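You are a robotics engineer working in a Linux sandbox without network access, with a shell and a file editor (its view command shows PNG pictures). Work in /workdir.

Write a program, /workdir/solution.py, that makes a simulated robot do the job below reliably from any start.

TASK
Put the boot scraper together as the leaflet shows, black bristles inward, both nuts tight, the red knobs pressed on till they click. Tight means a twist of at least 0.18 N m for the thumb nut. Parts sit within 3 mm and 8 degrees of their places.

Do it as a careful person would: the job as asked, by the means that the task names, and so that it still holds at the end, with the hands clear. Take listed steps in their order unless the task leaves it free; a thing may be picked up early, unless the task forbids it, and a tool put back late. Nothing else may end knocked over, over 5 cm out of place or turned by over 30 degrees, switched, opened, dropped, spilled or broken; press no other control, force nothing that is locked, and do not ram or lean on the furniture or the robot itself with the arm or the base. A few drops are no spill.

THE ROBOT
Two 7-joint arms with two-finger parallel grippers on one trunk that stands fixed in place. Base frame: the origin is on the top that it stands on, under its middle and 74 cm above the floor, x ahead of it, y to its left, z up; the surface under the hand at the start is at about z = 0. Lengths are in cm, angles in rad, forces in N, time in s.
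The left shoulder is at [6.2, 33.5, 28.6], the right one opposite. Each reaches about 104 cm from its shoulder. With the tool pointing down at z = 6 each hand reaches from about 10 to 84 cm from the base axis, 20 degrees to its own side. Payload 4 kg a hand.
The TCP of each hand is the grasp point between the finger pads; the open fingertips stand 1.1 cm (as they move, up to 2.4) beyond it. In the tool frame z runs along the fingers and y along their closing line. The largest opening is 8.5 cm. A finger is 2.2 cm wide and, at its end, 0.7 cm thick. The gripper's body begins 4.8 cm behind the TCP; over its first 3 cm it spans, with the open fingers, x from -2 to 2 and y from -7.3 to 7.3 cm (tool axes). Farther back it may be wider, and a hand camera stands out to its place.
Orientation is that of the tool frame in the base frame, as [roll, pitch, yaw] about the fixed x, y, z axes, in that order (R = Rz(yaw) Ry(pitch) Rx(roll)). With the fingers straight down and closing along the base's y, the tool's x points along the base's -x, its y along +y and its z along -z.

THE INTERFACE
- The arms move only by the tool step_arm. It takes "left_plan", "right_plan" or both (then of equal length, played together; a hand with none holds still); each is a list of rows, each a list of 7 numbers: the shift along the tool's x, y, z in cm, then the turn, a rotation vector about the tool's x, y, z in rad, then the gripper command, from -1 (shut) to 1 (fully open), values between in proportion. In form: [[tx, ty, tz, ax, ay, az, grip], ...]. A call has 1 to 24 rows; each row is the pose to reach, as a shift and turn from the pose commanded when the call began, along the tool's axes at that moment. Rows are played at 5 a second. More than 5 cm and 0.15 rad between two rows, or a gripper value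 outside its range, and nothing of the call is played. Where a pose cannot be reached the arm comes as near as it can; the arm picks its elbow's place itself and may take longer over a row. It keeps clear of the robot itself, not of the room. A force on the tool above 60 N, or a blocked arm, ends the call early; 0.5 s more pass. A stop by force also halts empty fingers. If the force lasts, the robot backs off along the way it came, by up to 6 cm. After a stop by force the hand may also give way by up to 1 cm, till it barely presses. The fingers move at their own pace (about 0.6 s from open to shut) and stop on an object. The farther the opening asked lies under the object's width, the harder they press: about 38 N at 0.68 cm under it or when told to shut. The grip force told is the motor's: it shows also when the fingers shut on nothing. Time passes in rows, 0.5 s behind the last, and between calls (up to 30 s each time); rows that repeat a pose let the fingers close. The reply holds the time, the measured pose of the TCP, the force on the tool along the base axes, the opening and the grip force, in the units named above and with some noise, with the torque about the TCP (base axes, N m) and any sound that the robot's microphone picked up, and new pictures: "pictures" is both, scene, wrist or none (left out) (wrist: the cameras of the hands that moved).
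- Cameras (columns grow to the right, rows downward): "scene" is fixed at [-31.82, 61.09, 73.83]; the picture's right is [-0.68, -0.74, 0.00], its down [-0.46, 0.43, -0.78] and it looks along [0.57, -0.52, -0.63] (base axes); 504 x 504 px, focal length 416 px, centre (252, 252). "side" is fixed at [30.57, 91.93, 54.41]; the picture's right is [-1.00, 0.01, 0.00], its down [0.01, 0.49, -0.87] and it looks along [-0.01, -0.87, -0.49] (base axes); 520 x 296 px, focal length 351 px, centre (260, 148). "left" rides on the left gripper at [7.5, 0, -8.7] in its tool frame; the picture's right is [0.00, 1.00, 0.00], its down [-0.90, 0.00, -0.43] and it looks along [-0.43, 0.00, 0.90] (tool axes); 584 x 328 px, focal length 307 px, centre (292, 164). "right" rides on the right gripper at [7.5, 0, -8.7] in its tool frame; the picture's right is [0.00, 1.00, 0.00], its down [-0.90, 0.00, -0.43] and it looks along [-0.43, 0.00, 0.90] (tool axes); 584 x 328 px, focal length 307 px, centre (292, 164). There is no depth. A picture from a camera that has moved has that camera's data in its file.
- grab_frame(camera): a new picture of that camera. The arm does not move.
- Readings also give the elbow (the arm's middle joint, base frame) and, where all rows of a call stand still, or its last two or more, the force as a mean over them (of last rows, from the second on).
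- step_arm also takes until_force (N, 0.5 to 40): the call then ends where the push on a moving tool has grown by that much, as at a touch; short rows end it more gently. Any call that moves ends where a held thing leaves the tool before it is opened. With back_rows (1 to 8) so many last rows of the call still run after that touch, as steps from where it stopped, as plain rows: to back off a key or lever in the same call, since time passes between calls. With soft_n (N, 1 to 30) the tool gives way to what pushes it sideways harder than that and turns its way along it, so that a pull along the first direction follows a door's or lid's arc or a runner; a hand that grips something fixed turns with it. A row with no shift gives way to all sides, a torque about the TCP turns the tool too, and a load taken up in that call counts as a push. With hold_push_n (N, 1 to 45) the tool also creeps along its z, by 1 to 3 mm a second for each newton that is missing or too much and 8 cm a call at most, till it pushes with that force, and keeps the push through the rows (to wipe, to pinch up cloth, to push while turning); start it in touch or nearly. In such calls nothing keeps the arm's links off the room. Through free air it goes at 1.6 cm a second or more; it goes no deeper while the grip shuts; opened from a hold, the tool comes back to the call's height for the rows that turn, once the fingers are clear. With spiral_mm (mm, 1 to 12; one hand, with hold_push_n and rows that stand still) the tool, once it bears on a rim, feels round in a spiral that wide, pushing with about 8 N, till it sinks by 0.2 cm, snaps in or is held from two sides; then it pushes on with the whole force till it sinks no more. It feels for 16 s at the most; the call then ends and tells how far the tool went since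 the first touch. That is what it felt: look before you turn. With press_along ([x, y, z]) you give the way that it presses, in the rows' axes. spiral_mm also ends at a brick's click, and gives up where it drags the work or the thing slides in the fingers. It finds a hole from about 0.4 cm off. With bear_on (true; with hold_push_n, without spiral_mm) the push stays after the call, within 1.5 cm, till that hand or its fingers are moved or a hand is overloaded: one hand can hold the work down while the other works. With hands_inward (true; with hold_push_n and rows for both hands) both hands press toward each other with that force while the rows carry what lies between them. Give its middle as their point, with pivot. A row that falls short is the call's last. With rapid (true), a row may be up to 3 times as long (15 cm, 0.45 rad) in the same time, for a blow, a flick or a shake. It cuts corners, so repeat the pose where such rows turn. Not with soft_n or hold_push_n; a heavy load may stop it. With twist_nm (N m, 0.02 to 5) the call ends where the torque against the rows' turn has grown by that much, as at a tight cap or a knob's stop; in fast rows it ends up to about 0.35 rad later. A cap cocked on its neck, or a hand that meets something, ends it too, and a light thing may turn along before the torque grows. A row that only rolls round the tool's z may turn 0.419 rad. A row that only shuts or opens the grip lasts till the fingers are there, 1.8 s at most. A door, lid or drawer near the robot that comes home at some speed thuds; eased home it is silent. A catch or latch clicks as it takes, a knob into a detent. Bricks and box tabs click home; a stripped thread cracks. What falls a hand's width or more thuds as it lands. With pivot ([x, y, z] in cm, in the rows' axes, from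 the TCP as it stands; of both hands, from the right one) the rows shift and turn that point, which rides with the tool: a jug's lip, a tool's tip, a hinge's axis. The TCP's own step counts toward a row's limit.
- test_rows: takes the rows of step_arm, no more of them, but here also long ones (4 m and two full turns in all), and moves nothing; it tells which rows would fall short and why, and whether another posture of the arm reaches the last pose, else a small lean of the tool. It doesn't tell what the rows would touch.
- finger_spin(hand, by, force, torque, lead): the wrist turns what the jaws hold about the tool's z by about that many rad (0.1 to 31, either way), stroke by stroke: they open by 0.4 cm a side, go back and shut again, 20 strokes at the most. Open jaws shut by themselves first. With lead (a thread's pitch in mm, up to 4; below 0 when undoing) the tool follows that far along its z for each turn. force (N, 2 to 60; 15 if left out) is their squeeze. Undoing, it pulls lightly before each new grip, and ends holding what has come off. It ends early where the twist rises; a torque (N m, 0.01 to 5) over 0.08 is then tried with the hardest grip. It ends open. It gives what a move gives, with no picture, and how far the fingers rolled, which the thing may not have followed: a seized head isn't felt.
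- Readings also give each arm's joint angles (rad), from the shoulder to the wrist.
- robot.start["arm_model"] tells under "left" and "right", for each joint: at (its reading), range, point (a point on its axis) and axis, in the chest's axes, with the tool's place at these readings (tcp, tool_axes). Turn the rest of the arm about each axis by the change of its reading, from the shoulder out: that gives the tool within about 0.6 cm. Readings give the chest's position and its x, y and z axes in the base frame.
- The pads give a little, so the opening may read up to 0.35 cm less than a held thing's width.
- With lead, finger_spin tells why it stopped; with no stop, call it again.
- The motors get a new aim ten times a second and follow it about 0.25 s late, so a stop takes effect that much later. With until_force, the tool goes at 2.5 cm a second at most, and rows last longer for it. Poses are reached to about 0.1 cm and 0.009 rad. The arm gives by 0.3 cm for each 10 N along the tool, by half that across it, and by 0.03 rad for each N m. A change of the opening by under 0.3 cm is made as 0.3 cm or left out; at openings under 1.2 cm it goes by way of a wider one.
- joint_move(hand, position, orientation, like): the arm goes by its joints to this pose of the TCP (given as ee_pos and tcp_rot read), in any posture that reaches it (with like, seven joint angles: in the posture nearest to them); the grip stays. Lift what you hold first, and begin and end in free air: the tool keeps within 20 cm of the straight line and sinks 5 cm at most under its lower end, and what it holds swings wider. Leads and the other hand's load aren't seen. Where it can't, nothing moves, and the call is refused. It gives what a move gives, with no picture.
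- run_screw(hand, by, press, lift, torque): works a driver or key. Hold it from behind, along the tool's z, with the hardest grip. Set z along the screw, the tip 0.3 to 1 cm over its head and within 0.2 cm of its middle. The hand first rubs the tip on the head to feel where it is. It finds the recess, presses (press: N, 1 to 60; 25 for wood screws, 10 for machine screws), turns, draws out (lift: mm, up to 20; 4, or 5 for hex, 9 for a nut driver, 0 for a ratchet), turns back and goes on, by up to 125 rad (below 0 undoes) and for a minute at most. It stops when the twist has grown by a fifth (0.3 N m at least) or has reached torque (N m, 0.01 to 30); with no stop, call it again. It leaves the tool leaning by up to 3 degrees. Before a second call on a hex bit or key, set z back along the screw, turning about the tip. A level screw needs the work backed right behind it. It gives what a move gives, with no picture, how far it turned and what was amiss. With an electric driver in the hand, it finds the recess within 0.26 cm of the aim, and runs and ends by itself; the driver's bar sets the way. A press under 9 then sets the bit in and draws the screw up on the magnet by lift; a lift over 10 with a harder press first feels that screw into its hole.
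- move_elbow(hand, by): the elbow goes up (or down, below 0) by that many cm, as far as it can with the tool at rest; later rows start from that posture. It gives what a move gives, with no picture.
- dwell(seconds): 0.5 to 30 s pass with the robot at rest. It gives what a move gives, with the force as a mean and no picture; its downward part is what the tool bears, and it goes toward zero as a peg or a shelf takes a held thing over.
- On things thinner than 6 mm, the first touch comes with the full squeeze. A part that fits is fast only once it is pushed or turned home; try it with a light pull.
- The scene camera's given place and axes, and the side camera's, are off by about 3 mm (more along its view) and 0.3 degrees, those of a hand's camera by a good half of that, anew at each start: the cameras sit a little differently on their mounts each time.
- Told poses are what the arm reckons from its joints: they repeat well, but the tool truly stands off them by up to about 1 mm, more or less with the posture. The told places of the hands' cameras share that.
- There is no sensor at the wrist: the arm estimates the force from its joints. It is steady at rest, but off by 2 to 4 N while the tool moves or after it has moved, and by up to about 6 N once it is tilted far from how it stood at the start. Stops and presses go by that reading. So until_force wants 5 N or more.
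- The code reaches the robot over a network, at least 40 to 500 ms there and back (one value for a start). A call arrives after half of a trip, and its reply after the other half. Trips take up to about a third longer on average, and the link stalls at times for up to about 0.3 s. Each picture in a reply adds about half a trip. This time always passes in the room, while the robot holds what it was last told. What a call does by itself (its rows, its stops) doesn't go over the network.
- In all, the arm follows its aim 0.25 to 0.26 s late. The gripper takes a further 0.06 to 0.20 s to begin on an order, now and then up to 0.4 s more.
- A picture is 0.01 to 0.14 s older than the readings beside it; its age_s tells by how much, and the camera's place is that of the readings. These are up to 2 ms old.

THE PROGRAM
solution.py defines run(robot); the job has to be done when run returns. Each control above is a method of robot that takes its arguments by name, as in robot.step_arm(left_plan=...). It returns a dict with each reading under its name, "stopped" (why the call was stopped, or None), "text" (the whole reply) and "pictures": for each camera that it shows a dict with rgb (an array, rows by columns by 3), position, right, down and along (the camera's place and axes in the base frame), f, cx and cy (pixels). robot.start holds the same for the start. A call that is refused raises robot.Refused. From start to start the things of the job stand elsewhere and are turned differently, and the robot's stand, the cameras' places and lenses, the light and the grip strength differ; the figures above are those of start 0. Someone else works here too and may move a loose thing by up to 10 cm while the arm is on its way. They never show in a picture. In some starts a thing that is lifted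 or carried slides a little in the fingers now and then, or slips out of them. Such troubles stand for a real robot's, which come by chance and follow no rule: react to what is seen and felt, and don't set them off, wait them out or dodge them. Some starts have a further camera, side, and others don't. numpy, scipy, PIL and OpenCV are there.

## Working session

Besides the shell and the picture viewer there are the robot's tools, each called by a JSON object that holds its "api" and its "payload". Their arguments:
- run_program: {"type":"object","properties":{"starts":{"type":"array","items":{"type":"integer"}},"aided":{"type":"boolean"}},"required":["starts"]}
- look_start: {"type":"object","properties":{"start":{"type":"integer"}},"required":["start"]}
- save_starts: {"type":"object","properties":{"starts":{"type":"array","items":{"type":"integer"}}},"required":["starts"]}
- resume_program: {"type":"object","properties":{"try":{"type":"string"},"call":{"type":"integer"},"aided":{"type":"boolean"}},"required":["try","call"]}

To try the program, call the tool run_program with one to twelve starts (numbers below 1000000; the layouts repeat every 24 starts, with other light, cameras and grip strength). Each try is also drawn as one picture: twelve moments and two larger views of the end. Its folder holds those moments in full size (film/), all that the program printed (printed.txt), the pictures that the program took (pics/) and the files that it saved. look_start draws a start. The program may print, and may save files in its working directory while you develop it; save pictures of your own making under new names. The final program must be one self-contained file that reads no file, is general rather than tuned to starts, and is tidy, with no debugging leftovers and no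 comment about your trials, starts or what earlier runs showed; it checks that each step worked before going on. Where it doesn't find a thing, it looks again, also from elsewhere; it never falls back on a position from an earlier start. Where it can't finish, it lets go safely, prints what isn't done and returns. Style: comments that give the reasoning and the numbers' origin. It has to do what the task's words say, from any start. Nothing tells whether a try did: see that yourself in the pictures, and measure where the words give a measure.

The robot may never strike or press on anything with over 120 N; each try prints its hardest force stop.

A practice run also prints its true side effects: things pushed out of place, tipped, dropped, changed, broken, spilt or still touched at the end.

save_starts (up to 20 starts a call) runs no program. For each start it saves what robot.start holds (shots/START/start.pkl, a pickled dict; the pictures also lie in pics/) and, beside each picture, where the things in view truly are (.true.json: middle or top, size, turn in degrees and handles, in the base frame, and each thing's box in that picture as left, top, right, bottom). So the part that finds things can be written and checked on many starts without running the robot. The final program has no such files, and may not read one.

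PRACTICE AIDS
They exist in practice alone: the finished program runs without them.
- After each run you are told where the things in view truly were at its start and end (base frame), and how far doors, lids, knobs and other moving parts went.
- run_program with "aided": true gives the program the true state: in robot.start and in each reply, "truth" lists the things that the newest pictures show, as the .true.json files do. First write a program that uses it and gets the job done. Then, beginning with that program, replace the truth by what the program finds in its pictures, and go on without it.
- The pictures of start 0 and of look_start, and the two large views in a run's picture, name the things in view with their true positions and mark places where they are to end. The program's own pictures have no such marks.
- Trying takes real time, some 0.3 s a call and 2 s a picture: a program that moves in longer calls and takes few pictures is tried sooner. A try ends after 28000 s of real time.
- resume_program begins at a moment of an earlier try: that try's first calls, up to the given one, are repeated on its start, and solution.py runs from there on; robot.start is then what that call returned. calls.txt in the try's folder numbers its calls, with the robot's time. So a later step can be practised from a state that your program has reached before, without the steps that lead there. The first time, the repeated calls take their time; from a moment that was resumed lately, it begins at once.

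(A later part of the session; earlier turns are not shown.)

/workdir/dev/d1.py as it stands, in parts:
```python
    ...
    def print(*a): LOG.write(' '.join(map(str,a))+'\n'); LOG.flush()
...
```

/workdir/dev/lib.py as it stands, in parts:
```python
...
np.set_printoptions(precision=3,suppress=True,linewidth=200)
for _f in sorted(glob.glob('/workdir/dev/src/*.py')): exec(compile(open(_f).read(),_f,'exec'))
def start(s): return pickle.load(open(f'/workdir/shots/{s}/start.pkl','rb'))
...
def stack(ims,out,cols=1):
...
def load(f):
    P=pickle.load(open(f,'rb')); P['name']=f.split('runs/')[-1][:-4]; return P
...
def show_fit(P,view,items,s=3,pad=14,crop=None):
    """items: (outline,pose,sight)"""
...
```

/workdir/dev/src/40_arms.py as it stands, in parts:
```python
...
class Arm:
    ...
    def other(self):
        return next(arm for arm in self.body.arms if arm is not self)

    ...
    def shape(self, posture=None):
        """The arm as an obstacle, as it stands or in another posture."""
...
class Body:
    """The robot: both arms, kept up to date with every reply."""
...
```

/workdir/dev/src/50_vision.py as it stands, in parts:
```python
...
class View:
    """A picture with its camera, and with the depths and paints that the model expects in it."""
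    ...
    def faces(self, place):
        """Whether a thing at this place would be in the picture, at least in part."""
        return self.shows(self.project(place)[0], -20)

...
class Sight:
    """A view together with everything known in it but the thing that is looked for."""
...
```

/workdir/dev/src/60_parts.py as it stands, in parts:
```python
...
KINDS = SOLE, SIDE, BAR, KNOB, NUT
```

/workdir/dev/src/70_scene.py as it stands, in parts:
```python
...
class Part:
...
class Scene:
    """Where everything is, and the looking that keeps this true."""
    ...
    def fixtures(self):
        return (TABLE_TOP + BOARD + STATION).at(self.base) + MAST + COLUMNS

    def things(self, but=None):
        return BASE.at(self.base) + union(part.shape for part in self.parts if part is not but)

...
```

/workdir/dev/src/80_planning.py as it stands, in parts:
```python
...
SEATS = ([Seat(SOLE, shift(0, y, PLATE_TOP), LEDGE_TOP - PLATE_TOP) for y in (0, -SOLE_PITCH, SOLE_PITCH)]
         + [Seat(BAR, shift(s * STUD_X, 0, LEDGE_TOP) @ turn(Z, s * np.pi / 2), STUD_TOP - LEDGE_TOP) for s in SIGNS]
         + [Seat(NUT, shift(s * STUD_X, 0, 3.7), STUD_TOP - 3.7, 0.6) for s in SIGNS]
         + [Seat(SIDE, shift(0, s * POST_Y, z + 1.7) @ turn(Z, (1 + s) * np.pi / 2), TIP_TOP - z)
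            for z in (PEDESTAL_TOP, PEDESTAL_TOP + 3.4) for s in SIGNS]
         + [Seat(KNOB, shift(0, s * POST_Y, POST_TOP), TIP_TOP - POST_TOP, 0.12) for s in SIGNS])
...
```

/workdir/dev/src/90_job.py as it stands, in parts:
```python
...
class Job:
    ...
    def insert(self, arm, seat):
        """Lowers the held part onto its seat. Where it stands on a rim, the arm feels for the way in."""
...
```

```bash
cd /workdir; head -90 runs/013_start4/log.txt | cut -c1-230
```

```text
   0.0 survey 
   8.9       joint r 0 {'dq': 0.19} [ 22.   -60.72  39.96] F [ 1.  -0.7  0.3] Mz -0.24 gap 8.50 
  11.3       joint l 0 {'dq': 0.04} [31.85 40.82 33.32] F [ 1.   1.9 -0.9] Mz -0.17 gap 8.50 
  11.3     view 001_survey
  12.9       joint r 0 {'dq': 0.19} [ 22.   -60.75  40.01] F [-0.4  0.2 -0.4] Mz -0.27 gap 8.50 
  15.1       joint l 0 {'dq': 0.26} [31.91 22.76 33.48] F [ 1.3  2.3 -0.2] Mz -0.06 gap 8.50 
  15.1     view 002_survey
  16.6       joint r 0 {'dq': 0.19} [ 21.99 -60.75  40.01] F [-0.4  0.2 -0.2] Mz -0.27 gap 8.50 
  18.6       joint l 0 {'dq': 0.04} [33.49  3.2  33.62] F [ 0.1  2.9 -1. ] Mz 0.02 gap 8.50 
  18.6     view 003_survey
  22.4       joint l 0 {'dq': 0.04} [42.57 36.66 36.16] F [ 0.2  1.5 -0.1] Mz -0.04 gap 8.50 
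  26.0       joint l 0 {'dq': 0.2} [22.02 60.74 40.03] F [ 0.4  1.9 -1.4] Mz -0.15 gap 8.50 
  28.3       joint r 0 {'dq': 0.03} [ 29.77 -25.98  33.37] F [-0.7  0.9  1.4] Mz -0.18 gap 8.50 
  28.3     view 004_survey
  29.8       joint l 0 {'dq': 0.2} [22.05 60.73 40.01] F [ 0.3  1.8 -1.4] Mz -0.14 gap 8.50 
  31.7       joint r 0 {'dq': 0.04} [ 25.74 -38.93  34.07] F [-0.8 -0.1  0.3] Mz -0.11 gap 8.50 
  31.7     view 005_survey
  31.7    survey -> base [33.92  1.05  0.31] missing [0, 0, 0, 0, 0] cpu 9.9
  31.7 examine sole brush at [-7.  21.   3.2] tilt 0
  43.8       joint r 0 {'dq': 0.1} [ 22.   -60.79  39.99] F [0.4 1.1 0.3] Mz 0.0 gap 8.50 
  46.7       joint l 0 {'dq': 0.03} [31.2  21.63 17.83] F [ 1.2  2.1 -1.2] Mz 0.04 gap 8.50 
  46.7     view 006_examine
  51.3       joint l 0 {'dq': 0.01} [26.82 17.3  17.69] F [-0.3  0.4  0.8] Mz -0.15 gap 8.50 
  51.3     view 007_examine
  51.3    examine -> sole brush at [-6.9 21.   2.9] tilt 1 err [-0.03  0.08 -0.1 ] tilt 1/0 cpu 0.9
  51.3 take sole brush left slant 1 open +1.4 hold [3.   0.   2.97]
  54.0       step_ l 2 {} [26.83 17.3  17.68] F [-0.3  0.4  0.8] Mz -0.14 gap 4.51 
  57.9       joint l 0 {'dq': 0.06} [29.99 22.17 11.04] F [-0.1  0.9  0.1] Mz -0.03 gap 4.51 
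  57.9     view 008_take
  57.9    take SETBACK something has been moved
  57.9 survey 
  62.0       joint l 0 {'dq': 0.28} [29.87 41.25 33.61] F [ 0.3  2.8 -0.1] Mz -0.14 gap 4.51 
  62.0     view 009_survey
  64.1       joint l 0 {'dq': 0.07} [32.03 22.64 33.64] F [-0.3  3.7 -0.8] Mz 0.06 gap 4.51 
  64.1     view 010_survey
  66.6       joint l 0 {'dq': 0.02} [33.6   3.1  33.61] F [0.  2.3 0.5] Mz 0.08 gap 4.51 
  66.6     view 011_survey
  69.6       joint l 0 {'dq': 0.02} [ 32.07 -15.34  33.64] F [ 0.9  3.  -0.5] Mz -0.02 gap 4.51 
  69.6     view 012_survey
  73.2       joint l 0 {'dq': 0.01} [49.53 31.38 37.49] F [0.1 1.1 0.1] Mz -0.08 gap 4.51 
  76.4       joint l 0 {'dq': 0.18} [21.97 60.72 39.95] F [-1.2  0.5 -2.1] Mz -0.1 gap 4.51 
  78.2       joint r 0 {'dq': 0.01} [ 30.46 -43.95  33.56] F [-0.5 -0.5  2.1] Mz 0.0 gap 8.50 
  78.2     view 013_survey
  78.2    survey -> base [33.89  1.1   0.31] missing [0, 0, 0, 0, 0] cpu 9.1
  78.2 examine sole brush at [-7.  27.9  2.9] tilt 1
  89.2       joint r 0 {'dq': 0.12} [ 21.96 -60.76  40.02] F [0.3 1.  0.2] Mz -0.09 gap 8.50 
  92.0       joint l 0 {'dq': 0.01} [30.82 31.07 17.53] F [ 0.4  2.2 -1.7] Mz -0.02 gap 4.51 
  92.0     view 014_examine
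  93.0       joint r 0 {'dq': 0.12} [ 21.98 -60.74  39.99] F [0.6 0.8 0.9] Mz -0.1 gap 8.50 
  98.5       joint l 0 {'dq': 0.05} [23.93 23.03 16.64] F [-2.6  1.3  0.5] Mz -0.31 gap 4.51 
  98.5     view 015_examine
  98.5    examine -> sole brush at [-6.9 28.   3. ] tilt 1 err [-0.01  0.06  0.03] tilt 1/0 cpu 1.0
  98.5 survey 
 101.7       joint r 0 {'dq': 0.12} [ 21.98 -60.74  39.99] F [0.4 0.7 0.6] Mz -0.11 gap 8.50 
 103.9       joint l 0 {'dq': 0.02} [26.35 34.98 33.73] F [-0.5  1.8  1.1] Mz -0.01 gap 4.51 
 103.9     view 016_survey
 105.0       joint r 0 {'dq': 0.12} [ 21.97 -60.75  39.99] F [0.6 0.7 0.5] Mz -0.11 gap 8.50 
 107.2       joint l 0 {'dq': 0.02} [33.5  21.17 33.66] F [ 0.4  2.3 -0.6] Mz 0.08 gap 4.51 
 107.2     view 017_survey
 108.3       joint r 0 {'dq': 0.12} [ 21.98 -60.74  39.99] F [0.6 0.8 0.5] Mz -0.1 gap 8.50 
 110.4       joint l 0 {'dq': 0.01} [33.53  3.17 33.65] F [ 0.   1.4 -2.2] Mz -0.07 gap 4.51 
 110.4     view 018_survey
 117.4       joint l 0 {'dq': 0.24} [21.97 60.67 40.04] F [ 0.1  1.7 -0.1] Mz -0.06 gap 4.51 
 119.6       joint r 0 {'dq': 0.02} [ 29.84 -25.97  33.16] F [-1.4  0.3  2.2] Mz -0.11 gap 8.50 
 119.6     view 019_survey
 121.2       joint l 0 {'dq': 0.24} [21.99 60.66 40.03] F [ 0.1  1.7 -0.1] Mz -0.06 gap 4.51 
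 123.1       joint r 0 {'dq': 0.04} [ 25.75 -38.92  33.61] F [-0.1  0.9 -0.3] Mz -0.09 gap 8.50 
 123.1     view 020_survey
 123.1    survey -> base [33.91  1.21  0.31] missing [0, 0, 0, 0, 0] cpu 10.3
 123.1 examine sole brush at [-7.  27.9  2.8] tilt 1
 135.6       joint r 0 {'dq': 0.07} [ 21.97 -60.7   40.04] F [ 0.4 -0.2  0.9] Mz -0.15 gap 8.50 
 138.4       joint l 0 {'dq': 0.04} [30.88 31.09 17.73] F [ 0.2  4.  -1.5] Mz 0.03 gap 4.51 
 138.4     view 021_examine
 142.7       joint l 0 {'dq': 0.05} [26.81 24.29 17.63] F [-2.4  1.   0.8] Mz -0.15 gap 4.51 
 142.7     view 022_examine
 142.7    examine -> sole brush at [-6.9 27.9  2.7] tilt 1 err [-0.01  0.04 -0.02] tilt 1/0 cpu 0.9
 142.7 survey 
 147.1       joint l 0 {'dq': 0.02} [25.76 34.26 33.98] F [0.2 0.2 1.1] Mz -0.15 gap 4.51 
 147.1     view 023_survey
 149.1       joint l 0 {'dq': 0.02} [29.89 23.31 33.89] F [ 0.4  2.7 -0.3] Mz -0.15 gap 4.51 
 149.1     view 024_survey
 151.7       joint l 0 {'dq': 0.05} [32.02  4.78 33.64] F [ 0.6  2.2 -0.2] Mz 0.01 gap 4.51 
 151.7     view 025_survey
 154.2       joint l 0 {'dq': 0.02} [ 32.02 -15.27  33.44] F [0.3 3.1 0.2] Mz -0.09 gap 4.51 
 154.2     view 026_survey
 157.8       joint l 0 {'dq': 0.01} [49.46 31.36 37.33] F [-0.2  2.  -1.1] Mz -0.03 gap 4.51 
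 160.9       joint l 0 {'dq': 0.15} [21.95 60.67 40.02] F [-0.3  1.   0.3] Mz -0.12 gap 4.51 
 163.0       joint r 0 {'dq': 0.01} [ 30.55 -43.87  33.12] F [ 1.1 -1.7  0.5] Mz -0.15 gap 8.50 
 163.0     view 027_survey
 173.4       joint l 0 {'dq': 0.15} [22.   60.71 40.01] F [0.1 1.3 0.6] Mz -0.09 gap 4.51 
```

```bash
cd /workdir; grep -v "joint [lr]" runs/013_start3/log.txt | sed -n 8,150p | cut -c1-200
```

```text
  31.4 examine sole brush at [-14.2  28.3   3.5] tilt 0
  46.4     view 006_examine
  51.1     view 007_examine
  51.1    examine -> sole brush at [-14.3  27.8   3.7] tilt 65 err [-0.14 -0.52  0.13] tilt 65/0 cpu 1.1
  51.1 survey 
  55.0     view 008_survey
  57.9     view 009_survey
  61.2     view 010_survey
  69.9     view 011_survey
  72.9     view 012_survey
  72.9    survey -> base [34.  16.  -0.2] missing [0, 0, 0, 0, 0] cpu 9.0
  72.9 examine sole brush at [-10.5  18.9   3.5] tilt 0
  88.5     view 013_examine
  93.5     view 014_examine
  93.5    examine -> sole brush at [-10.4  19.    3.3] tilt 0 err [-0.01  0.06 -0.25] tilt 0/0 cpu 0.9
  93.5 take sole brush left slant 20 open +0.9 hold [3.8  0.   3.21]
  95.7       step_ l 2 {} [27.16 29.6  16.75] F [ 1.1  2.6 -0.5] Mz 0.01 gap 4.09 
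 101.7     view 015_take
 104.3       step_ l 2 {'until_force': 12} [28.28 35.02  6.62] F [ 1.3  1.6 -0.9] Mz 0.22 gap 4.09 
 105.9       step_ l 5 {'until_force': 12} [27.46 35.02  4.18] F [ 1.1  0.7 -1.2] Mz -0.05 gap 4.09 
 107.3       step_ l 2 {} [27.44 35.01  4.17] F [ 1.2  0.4 -1.7] Mz -0.09 gap 3.19 
 108.3       step_ l 2 {'until_force': 15} [27.45 35.08  5.15] F [ 1.2  1.7 -1.3] Mz 0.0 gap 3.19 
 111.7       step_ l 9 {'until_force': 15} [29.88 35.01 11.77] F [ 1.3  1.1 -2.2] Mz 0.0 gap 3.19 
 111.7     view 016_hand
 111.7    in hand moved [ 0.06  0.02 -0.01] [ 0.11 -0.35  0.09] err [ 0.01  0.05 -0.18] tilt 0/0
 119.3 insert seat 0
 119.3     view 017_hand
 119.3    in hand moved [ 0.04 -0.   -0.05] [-0.08 -0.51  0.05] err [-0.04  0.07 -0.16] tilt 1/0
 119.3    base_in -> [ 0.04  0.02  0.08 -0.14  0.05  0.04] cpu 0.0
 119.3    line_up -> goal [37.95 16.03  5.33] off [-0.1  -0.08  3.2 ] cpu 0.3
 120.9       step_ l 1 {'until_force': 12} [38.   16.06  7.06] F [-0.1  1.  -1.8] Mz 0.12 gap 3.19 
 120.9     view 018_hand
 120.9    in hand moved [ 0.04 -0.01 -0.03] [-0.1  -0.56 -0.08] err [-0.04  0.04 -0.13] tilt 0/1
 120.9    base_in -> [ 0.01  0.02  0.05 -0.12  0.08  0.04] cpu 0.0
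 120.9    line_up -> goal [37.96 16.04  5.21] off [0.04 0.02 1.85] cpu 0.4
 122.2       step_ l 1 {} [37.9  15.99  6.5 ] F [ 0.2  2.3 -2.3] Mz 0.31 gap 3.19 
 124.0       step_ l 5 {'until_force': 8.0} [37.99 16.02  5.38] F [ 0.   1.9 -0.6] Mz 0.18 gap 3.19 stopped in row 5 (left hand): the force on the tool changed by as much as was asked; the commanded p
 124.0    insert -> True cpu 0.7
 125.2       step_ l 2 {} [37.95 16.04  5.41] F [ 0.6  0.7 -1.4] Mz 0.08 gap 4.12 
 128.3       step_ l 7 {'until_force': 20} [38.   16.04 11.43] F [-0.5  1.4 -2.2] Mz 0.08 gap 4.12 
 128.3     view 019_fit
 128.3    base_in -> [ 0.01 -0.01  0.08 -0.09  0.15  0.06] cpu 0.0
 128.3    sits -> True err [-0.1  0.  -0.2] tilt 0/0 cpu 0.1
 128.3 examine sole brush at [-14.1  28.4   3.5] tilt 3
 134.9     view 020_examine
 138.9     view 021_examine
 138.9    examine -> sole brush at [-14.2  28.3   3.5] tilt 0 err [-0.01  0.03 -0.13] tilt 0/0 cpu 0.9
 138.9 take sole brush left slant 20 open +0.9 hold [3.8  0.   3.21]
 140.8       step_ l 2 {} [19.34 51.03 16.7 ] F [-0.5  0.7 -0.5] Mz -0.06 gap 4.12 
 154.9     view 022_take
 157.6       step_ l 2 {'until_force': 12} [24.28 44.36  6.67] F [ 0.4  1.1 -1.3] Mz 0.2 gap 4.12 
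 159.1       step_ l 5 {'until_force': 12} [23.61 44.37  4.32] F [ 0.7  2.3 -0.7] Mz 0.12 gap 4.12 
 160.5       step_ l 2 {} [23.61 44.37  4.33] F [1.  1.8 0.5] Mz 0.13 gap 3.19 
 161.6       step_ l 2 {'until_force': 15} [23.53 44.27  5.33] F [ 0.6  1.4 -2.9] Mz 0.1 gap 3.19 
 165.0       step_ l 9 {'until_force': 15} [25.99 44.27 11.97] F [ 0.8  1.3 -1.9] Mz -0.2 gap 3.19 
 165.0     view 023_hand
 165.0    in hand moved [ 0.04 -0.01 -0.02] [-0.01 -0.33 -0.36] err [0.02 0.01 0.01] tilt 0/0
 186.5 insert seat 1
 186.5     view 024_hand
 186.5    in hand moved [ 0.05 -0.   -0.03] [ 0.01 -0.38 -0.2 ] err [ 0.   -0.02 -0.03] tilt 1/0
 186.5    base_in -> [ 0.01 -0.03  0.11  0.18  0.04  0.09] cpu 0.0
 186.5    line_up -> goal [37.94 10.94  5.37] off [-0.13  0.04  3.12] cpu 0.3
 188.1       step_ l 1 {'until_force': 12} [37.96 10.96  7.14] F [ 0.   1.8 -1.8] Mz 0.03 gap 3.19 
 188.1     view 025_hand
 188.1    in hand moved [ 0.04 -0.   -0.02] [ 0.01 -0.54 -0.09] err [-0.09  0.    0.02] tilt 0/1
 188.1    base_in -> [-0.01 -0.01  0.1   0.25  0.08  0.04] cpu 0.0
 188.1    line_up -> goal [37.96 10.94  5.28] off [-0.    0.02  1.86] cpu 0.3
 189.3       step_ l 1 {} [38.   10.97  6.57] F [ 1.1  1.7 -2. ] Mz 0.11 gap 3.19 
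 191.1       step_ l 5 {'until_force': 8.0} [37.96 11.01  5.52] F [1.2 1.3 0. ] Mz 0.04 gap 3.19 stopped in row 5 (left hand): the force on the tool changed by as much as was asked; the commanded pose
 192.4       step_ l 4 {'hold_push_n': 10} [38.01 11.    5.51] F [-0.7  3.5  8.1] Mz 0.15 gap 3.19 
 193.6       step_ l 2 {'until_force': 8.0} [38.03 11.    5.5 ] F [1.2 2.2 0. ] Mz -0.04 gap 3.19 stopped in row 2 (left hand): the force on the tool changed by as much as was asked; the commanded pos
 193.6    insert -> True cpu 0.6
 194.8       step_ l 2 {} [37.95 10.92  5.51] F [ 0.2  1.6 -0.2] Mz 0.05 gap 3.84 
 197.7       step_ l 7 {'until_force': 20} [38.03 10.88 11.54] F [ 1.1  1.7 -2. ] Mz -0.04 gap 3.84 
 197.7     view 026_fit
 197.7    base_in -> [0.   0.01 0.13 0.11 0.11 0.03] cpu 0.0
 197.7    sits -> True err [-0.09  0.   -0.2 ] tilt 0/0 cpu 0.1
 197.7 examine sole brush at [-6.3 35.2  3.5] tilt 3
 201.2     view 027_examine
 205.5     view 028_examine
 205.5    examine -> sole brush at [-7.  35.1  3.4] tilt 1 err [-0.03  0.05 -0.15] tilt 1/0 cpu 0.7
 205.5 take sole brush left slant 1 open +1.4 hold [3.   0.   2.97]
 207.6       step_ l 2 {} [33.   54.8  16.79] F [-0.4  2.7 -1.8] Mz 0.22 gap 4.53 
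 221.7     view 029_take
 224.4       step_ l 2 {'until_force': 12} [29.9  50.95  6.48] F [ 1.  -0.3 -1. ] Mz 0.17 gap 4.53 
 225.9       step_ l 5 {'until_force': 12} [29.95 51.06  4.07] F [ 0.4  0.3 -0.5] Mz 0.13 gap 4.53 
 227.3       step_ l 2 {} [29.95 51.07  4.09] F [-1.1  0.4 -0.9] Mz -0.03 gap 3.19 
 228.3       step_ l 2 {'until_force': 15} [29.92 51.05  5.03] F [ 1.2 -0.2 -1.7] Mz 0.0 gap 3.19 
 231.7       step_ l 9 {'until_force': 15} [29.92 51.02 12.04] F [-0.4  1.1 -1.4] Mz -0.16 gap 3.19 
 231.7     view 030_hand
 231.7    in hand moved [ 0.    0.01 -0.07] [ 0.07 -0.9   0.48] err [-0.08  0.03 -0.14] tilt 1/1
 252.6 insert seat 2
 252.6     view 031_hand
 252.6    in hand moved [ 0.   -0.01 -0.07] [-0.05 -0.68  0.22] err [-0.   -0.01 -0.07] tilt 1/1
 252.6    base_in -> [ 0.02  0.09  0.02 -0.44 -0.14 -0.2 ] cpu 0.0
 252.6    line_up -> goal [37.05 21.15  4.99] off [-0.03 -0.13  3.28] cpu 0.3
 254.2       step_ l 1 {'until_force': 12} [37.01 21.19  6.73] F [ 0.1 -0.3 -0.5] Mz 0.19 gap 3.19 
 254.2     view 032_hand
 254.2    in hand moved [ 0.01  0.   -0.07] [ 0.02 -0.75 -0.04] err [-0.03 -0.01 -0.01] tilt 1/2
 254.2    base_in -> [ 0.04  0.1   0.05 -0.47 -0.09 -0.08] cpu 0.0
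 254.2    line_up -> goal [37.08 21.17  4.91] off [-0.07  0.02  1.82] cpu 0.3
 255.4       step_ l 1 {} [37.14 21.13  6.22] F [ 1.1  0.2 -1. ] Mz -0.17 gap 3.19 
 256.9       step_ l 5 {'until_force': 8.0} [37.03 21.09  5.39] F [ 0.3 -1.5 -1.3] Mz -0.12 gap 3.19 stopped in row 5 (left hand): the force on the tool changed by as much as was asked; the commanded 
 258.3       step_ l 4 {'hold_push_n': 10} [37.12 21.08  5.22] F [-1.2 -1.1  6.7] Mz -0.08 gap 3.19 
 259.4       step_ l 2 {'until_force': 8.0} [37.12 21.08  5.21] F [ 0.5 -1.3  3.6] Mz -0.26 gap 3.19 stopped in row 2 (left hand): the force on the tool changed by as much as was asked; the commanded 
 276.6       step_ l 4 {'hold_push_n': 10, 'spiral_mm': 3} [36.85 21.1   5.07] F [-4.3 -2.7  8.6] Mz -0.43 gap 3.19 the left tool went since the first touch: [-0.26, 0.0, -0.15]
 276.6    insert -> True cpu 0.7
 278.6       step_ l 2 {} [36.86 21.1   5.06] F [ 0.3 -0.2  0.4] Mz 0.15 gap 3.84 
 281.5       step_ l 6 {'until_force': 20} [37.01 21.16 10.76] F [ 0.9  0.1 -1.3] Mz 0.0 gap 3.84 
 281.5     view 033_fit
 281.5    base_in -> [-0.02  0.05  0.08 -0.29 -0.13 -0.15] cpu 0.0
 281.5    sits -> False err [ 0.1  0.  -0.2] tilt 0/0 cpu 0.1
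 287.9     view 034_confirm
 287.9    base_in -> [ 0.01  0.05  0.06 -0.31 -0.2  -0.17] cpu 0.1
 287.9    sits -> False err [ 0.1  0.  -0.2] tilt 0/0 cpu 0.1
 292.5     view 035_confirm
 292.5    base_in -> [ 0.02 -0.04  0.08 -0.31 -0.09 -0.05] cpu 0.1
 292.5    sits -> False err [ 0.1  0.  -0.2] tilt 0/0 cpu 0.1
 300.2     view 036_confirm
 300.2    base_in -> [ 0.02  0.05  0.06 -0.02 -0.12  0.07] cpu 0.1
 300.2    sits -> True err [ 0.1  0.  -0.2] tilt 0/0 cpu 0.1
 300.2 examine clamp bar at [11.6 27.   3.6] tilt 1
 305.3     view 037_examine
 309.5     view 038_examine
 309.5    examine -> clamp bar at [11.6 27.1  3.6] tilt 0 err [ 0.05  0.08 -0.12] tilt 0/0 cpu 1.1
 309.5 take clamp bar left slant 0 open +1.4 hold [4.91 1.03 2.91]
 311.9       step_ l 2 {} [45.65 38.33 17.54] F [-0.1 -0.1 -0.2] Mz 0.11 gap 5.64 
 321.5     view 039_take
 324.2       step_ l 2 {'until_force': 12} [44.9  47.99  7.22] F [ 1.  -0.2 -0.6] Mz 0.05 gap 5.64 
 325.8       step_ l 5 {'until_force': 12} [45.06 48.    4.82] F [ 0.6 -0.1  0.2] Mz 0.03 gap 5.64 
 327.1       step_ l 2 {} [45.07 47.95  4.86] F [ 0.8 -0.7  0.1] Mz 0.03 gap 4.19 
 328.1       step_ l 2 {'until_force': 15} [44.97 47.99  5.74] F [ 0.6  0.2 -1.5] Mz -0.08 gap 4.19 
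 331.5       step_ l 9 {'until_force': 15} [44.89 47.94 12.86] F [ 1.4  0.4 -2.3] Mz -0.01 gap 4.19 
 331.5     view 040_hand
 331.5 put_down 
 336.1     view 041_put_down
 338.2       step_ l 3 {'until_force': 8.0} [29.97 53.42  5.  ] F [ 0.6  0.2 -1.9] Mz 0.1 gap 4.19 
 340.2       step_ l 7 {'until_force': 5} [29.96 53.43  4.05] F [ 1.1 -0.1  0.4] Mz -0.04 gap 4.19 stopped in row 7 (left hand): the force on the tool changed by as much as was asked; the commanded po
 341.4       step_ l 2 {} [29.96 53.43  4.05] F [ 1.5 -0.5  0.3] Mz -0.06 gap 5.61 
 344.0       step_ l 9 {'until_force': 20} [29.97 53.51  9.07] F [ 0.8 -0.3 -0.4] Mz 0.09 gap 5.61 
 344.0    put_down ->  cpu 0.4
 344.0 survey 
 348.2     view 042_survey
```

```bash
cd /workdir; cat >> dev/lib.py <<'E'
KN={k.name:k for k in KINDS}
class _R: pass
def replay(f,B=None):
    """scene, arm and view of a logged picture"""
    P=load(f); r=_R(); r.start=P['read']; body=Body(r); sc=Scene.__new__(Scene); sc.body=body; sc.base=P['B'] if B is None else B; sc.parts=[]
    arm=[a for a in body.arms if a.side==P['side']][0]; arm.mount=P['mount']
    for name,pose,seat,held in P['parts']:
        p=Part(KN[name],pose); p.seat=None if seat is None else SEATS[seat]; sc.parts.append(p)
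        if held: arm.part=p; arm.hold=P['hold']; arm.width=arm.gap
    return P,sc,arm,View(P,sc.fixtures()+arm.shape()+arm.other.shape(),arm.mount)
def pk(run,n): return glob.glob('/workdir/runs/%s/%03d_*.pkl'%(run,n))[0]
E
cat > tmp/v1.py <<'E'
import sys; sys.path.insert(0,'/workdir/dev')
from lib import *
ims=[]
for a in sys.argv[1:]:
    run,n=a.split(':'); P,sc,arm,v=replay(pk(run,int(n)))
    items=[(p.kind.outline,p.pose,Sight(v,sc.things(p))) for p in sc.parts if v.faces(p.middle)]
    ims.append(show_fit(P,v,items,s=1,crop=(0,0,584,328)) if False else Image.fromarray(P['rgb']))
    ims.append(show_fit(P,v,items,s=2,crop=(146,82,438,246+0)) if False else show_fit(P,v,items,s=1,crop=(0,0,584,328)))
stack(ims,'/workdir/tmp/v.png',2)
E
python3 tmp/v1.py 013_start3:6 013_start3:7 013_start3:40 013_start3:32; python3 - <<'E'
import json,glob
print({tuple(t['foot_top_z']) for f in glob.glob('/workdir/shots/*/pics/*scene.true.json') for t in json.load(open(f))['things'] if 'board' in t['name']})
E
```

```text
{(0.0, 2.0)}
```

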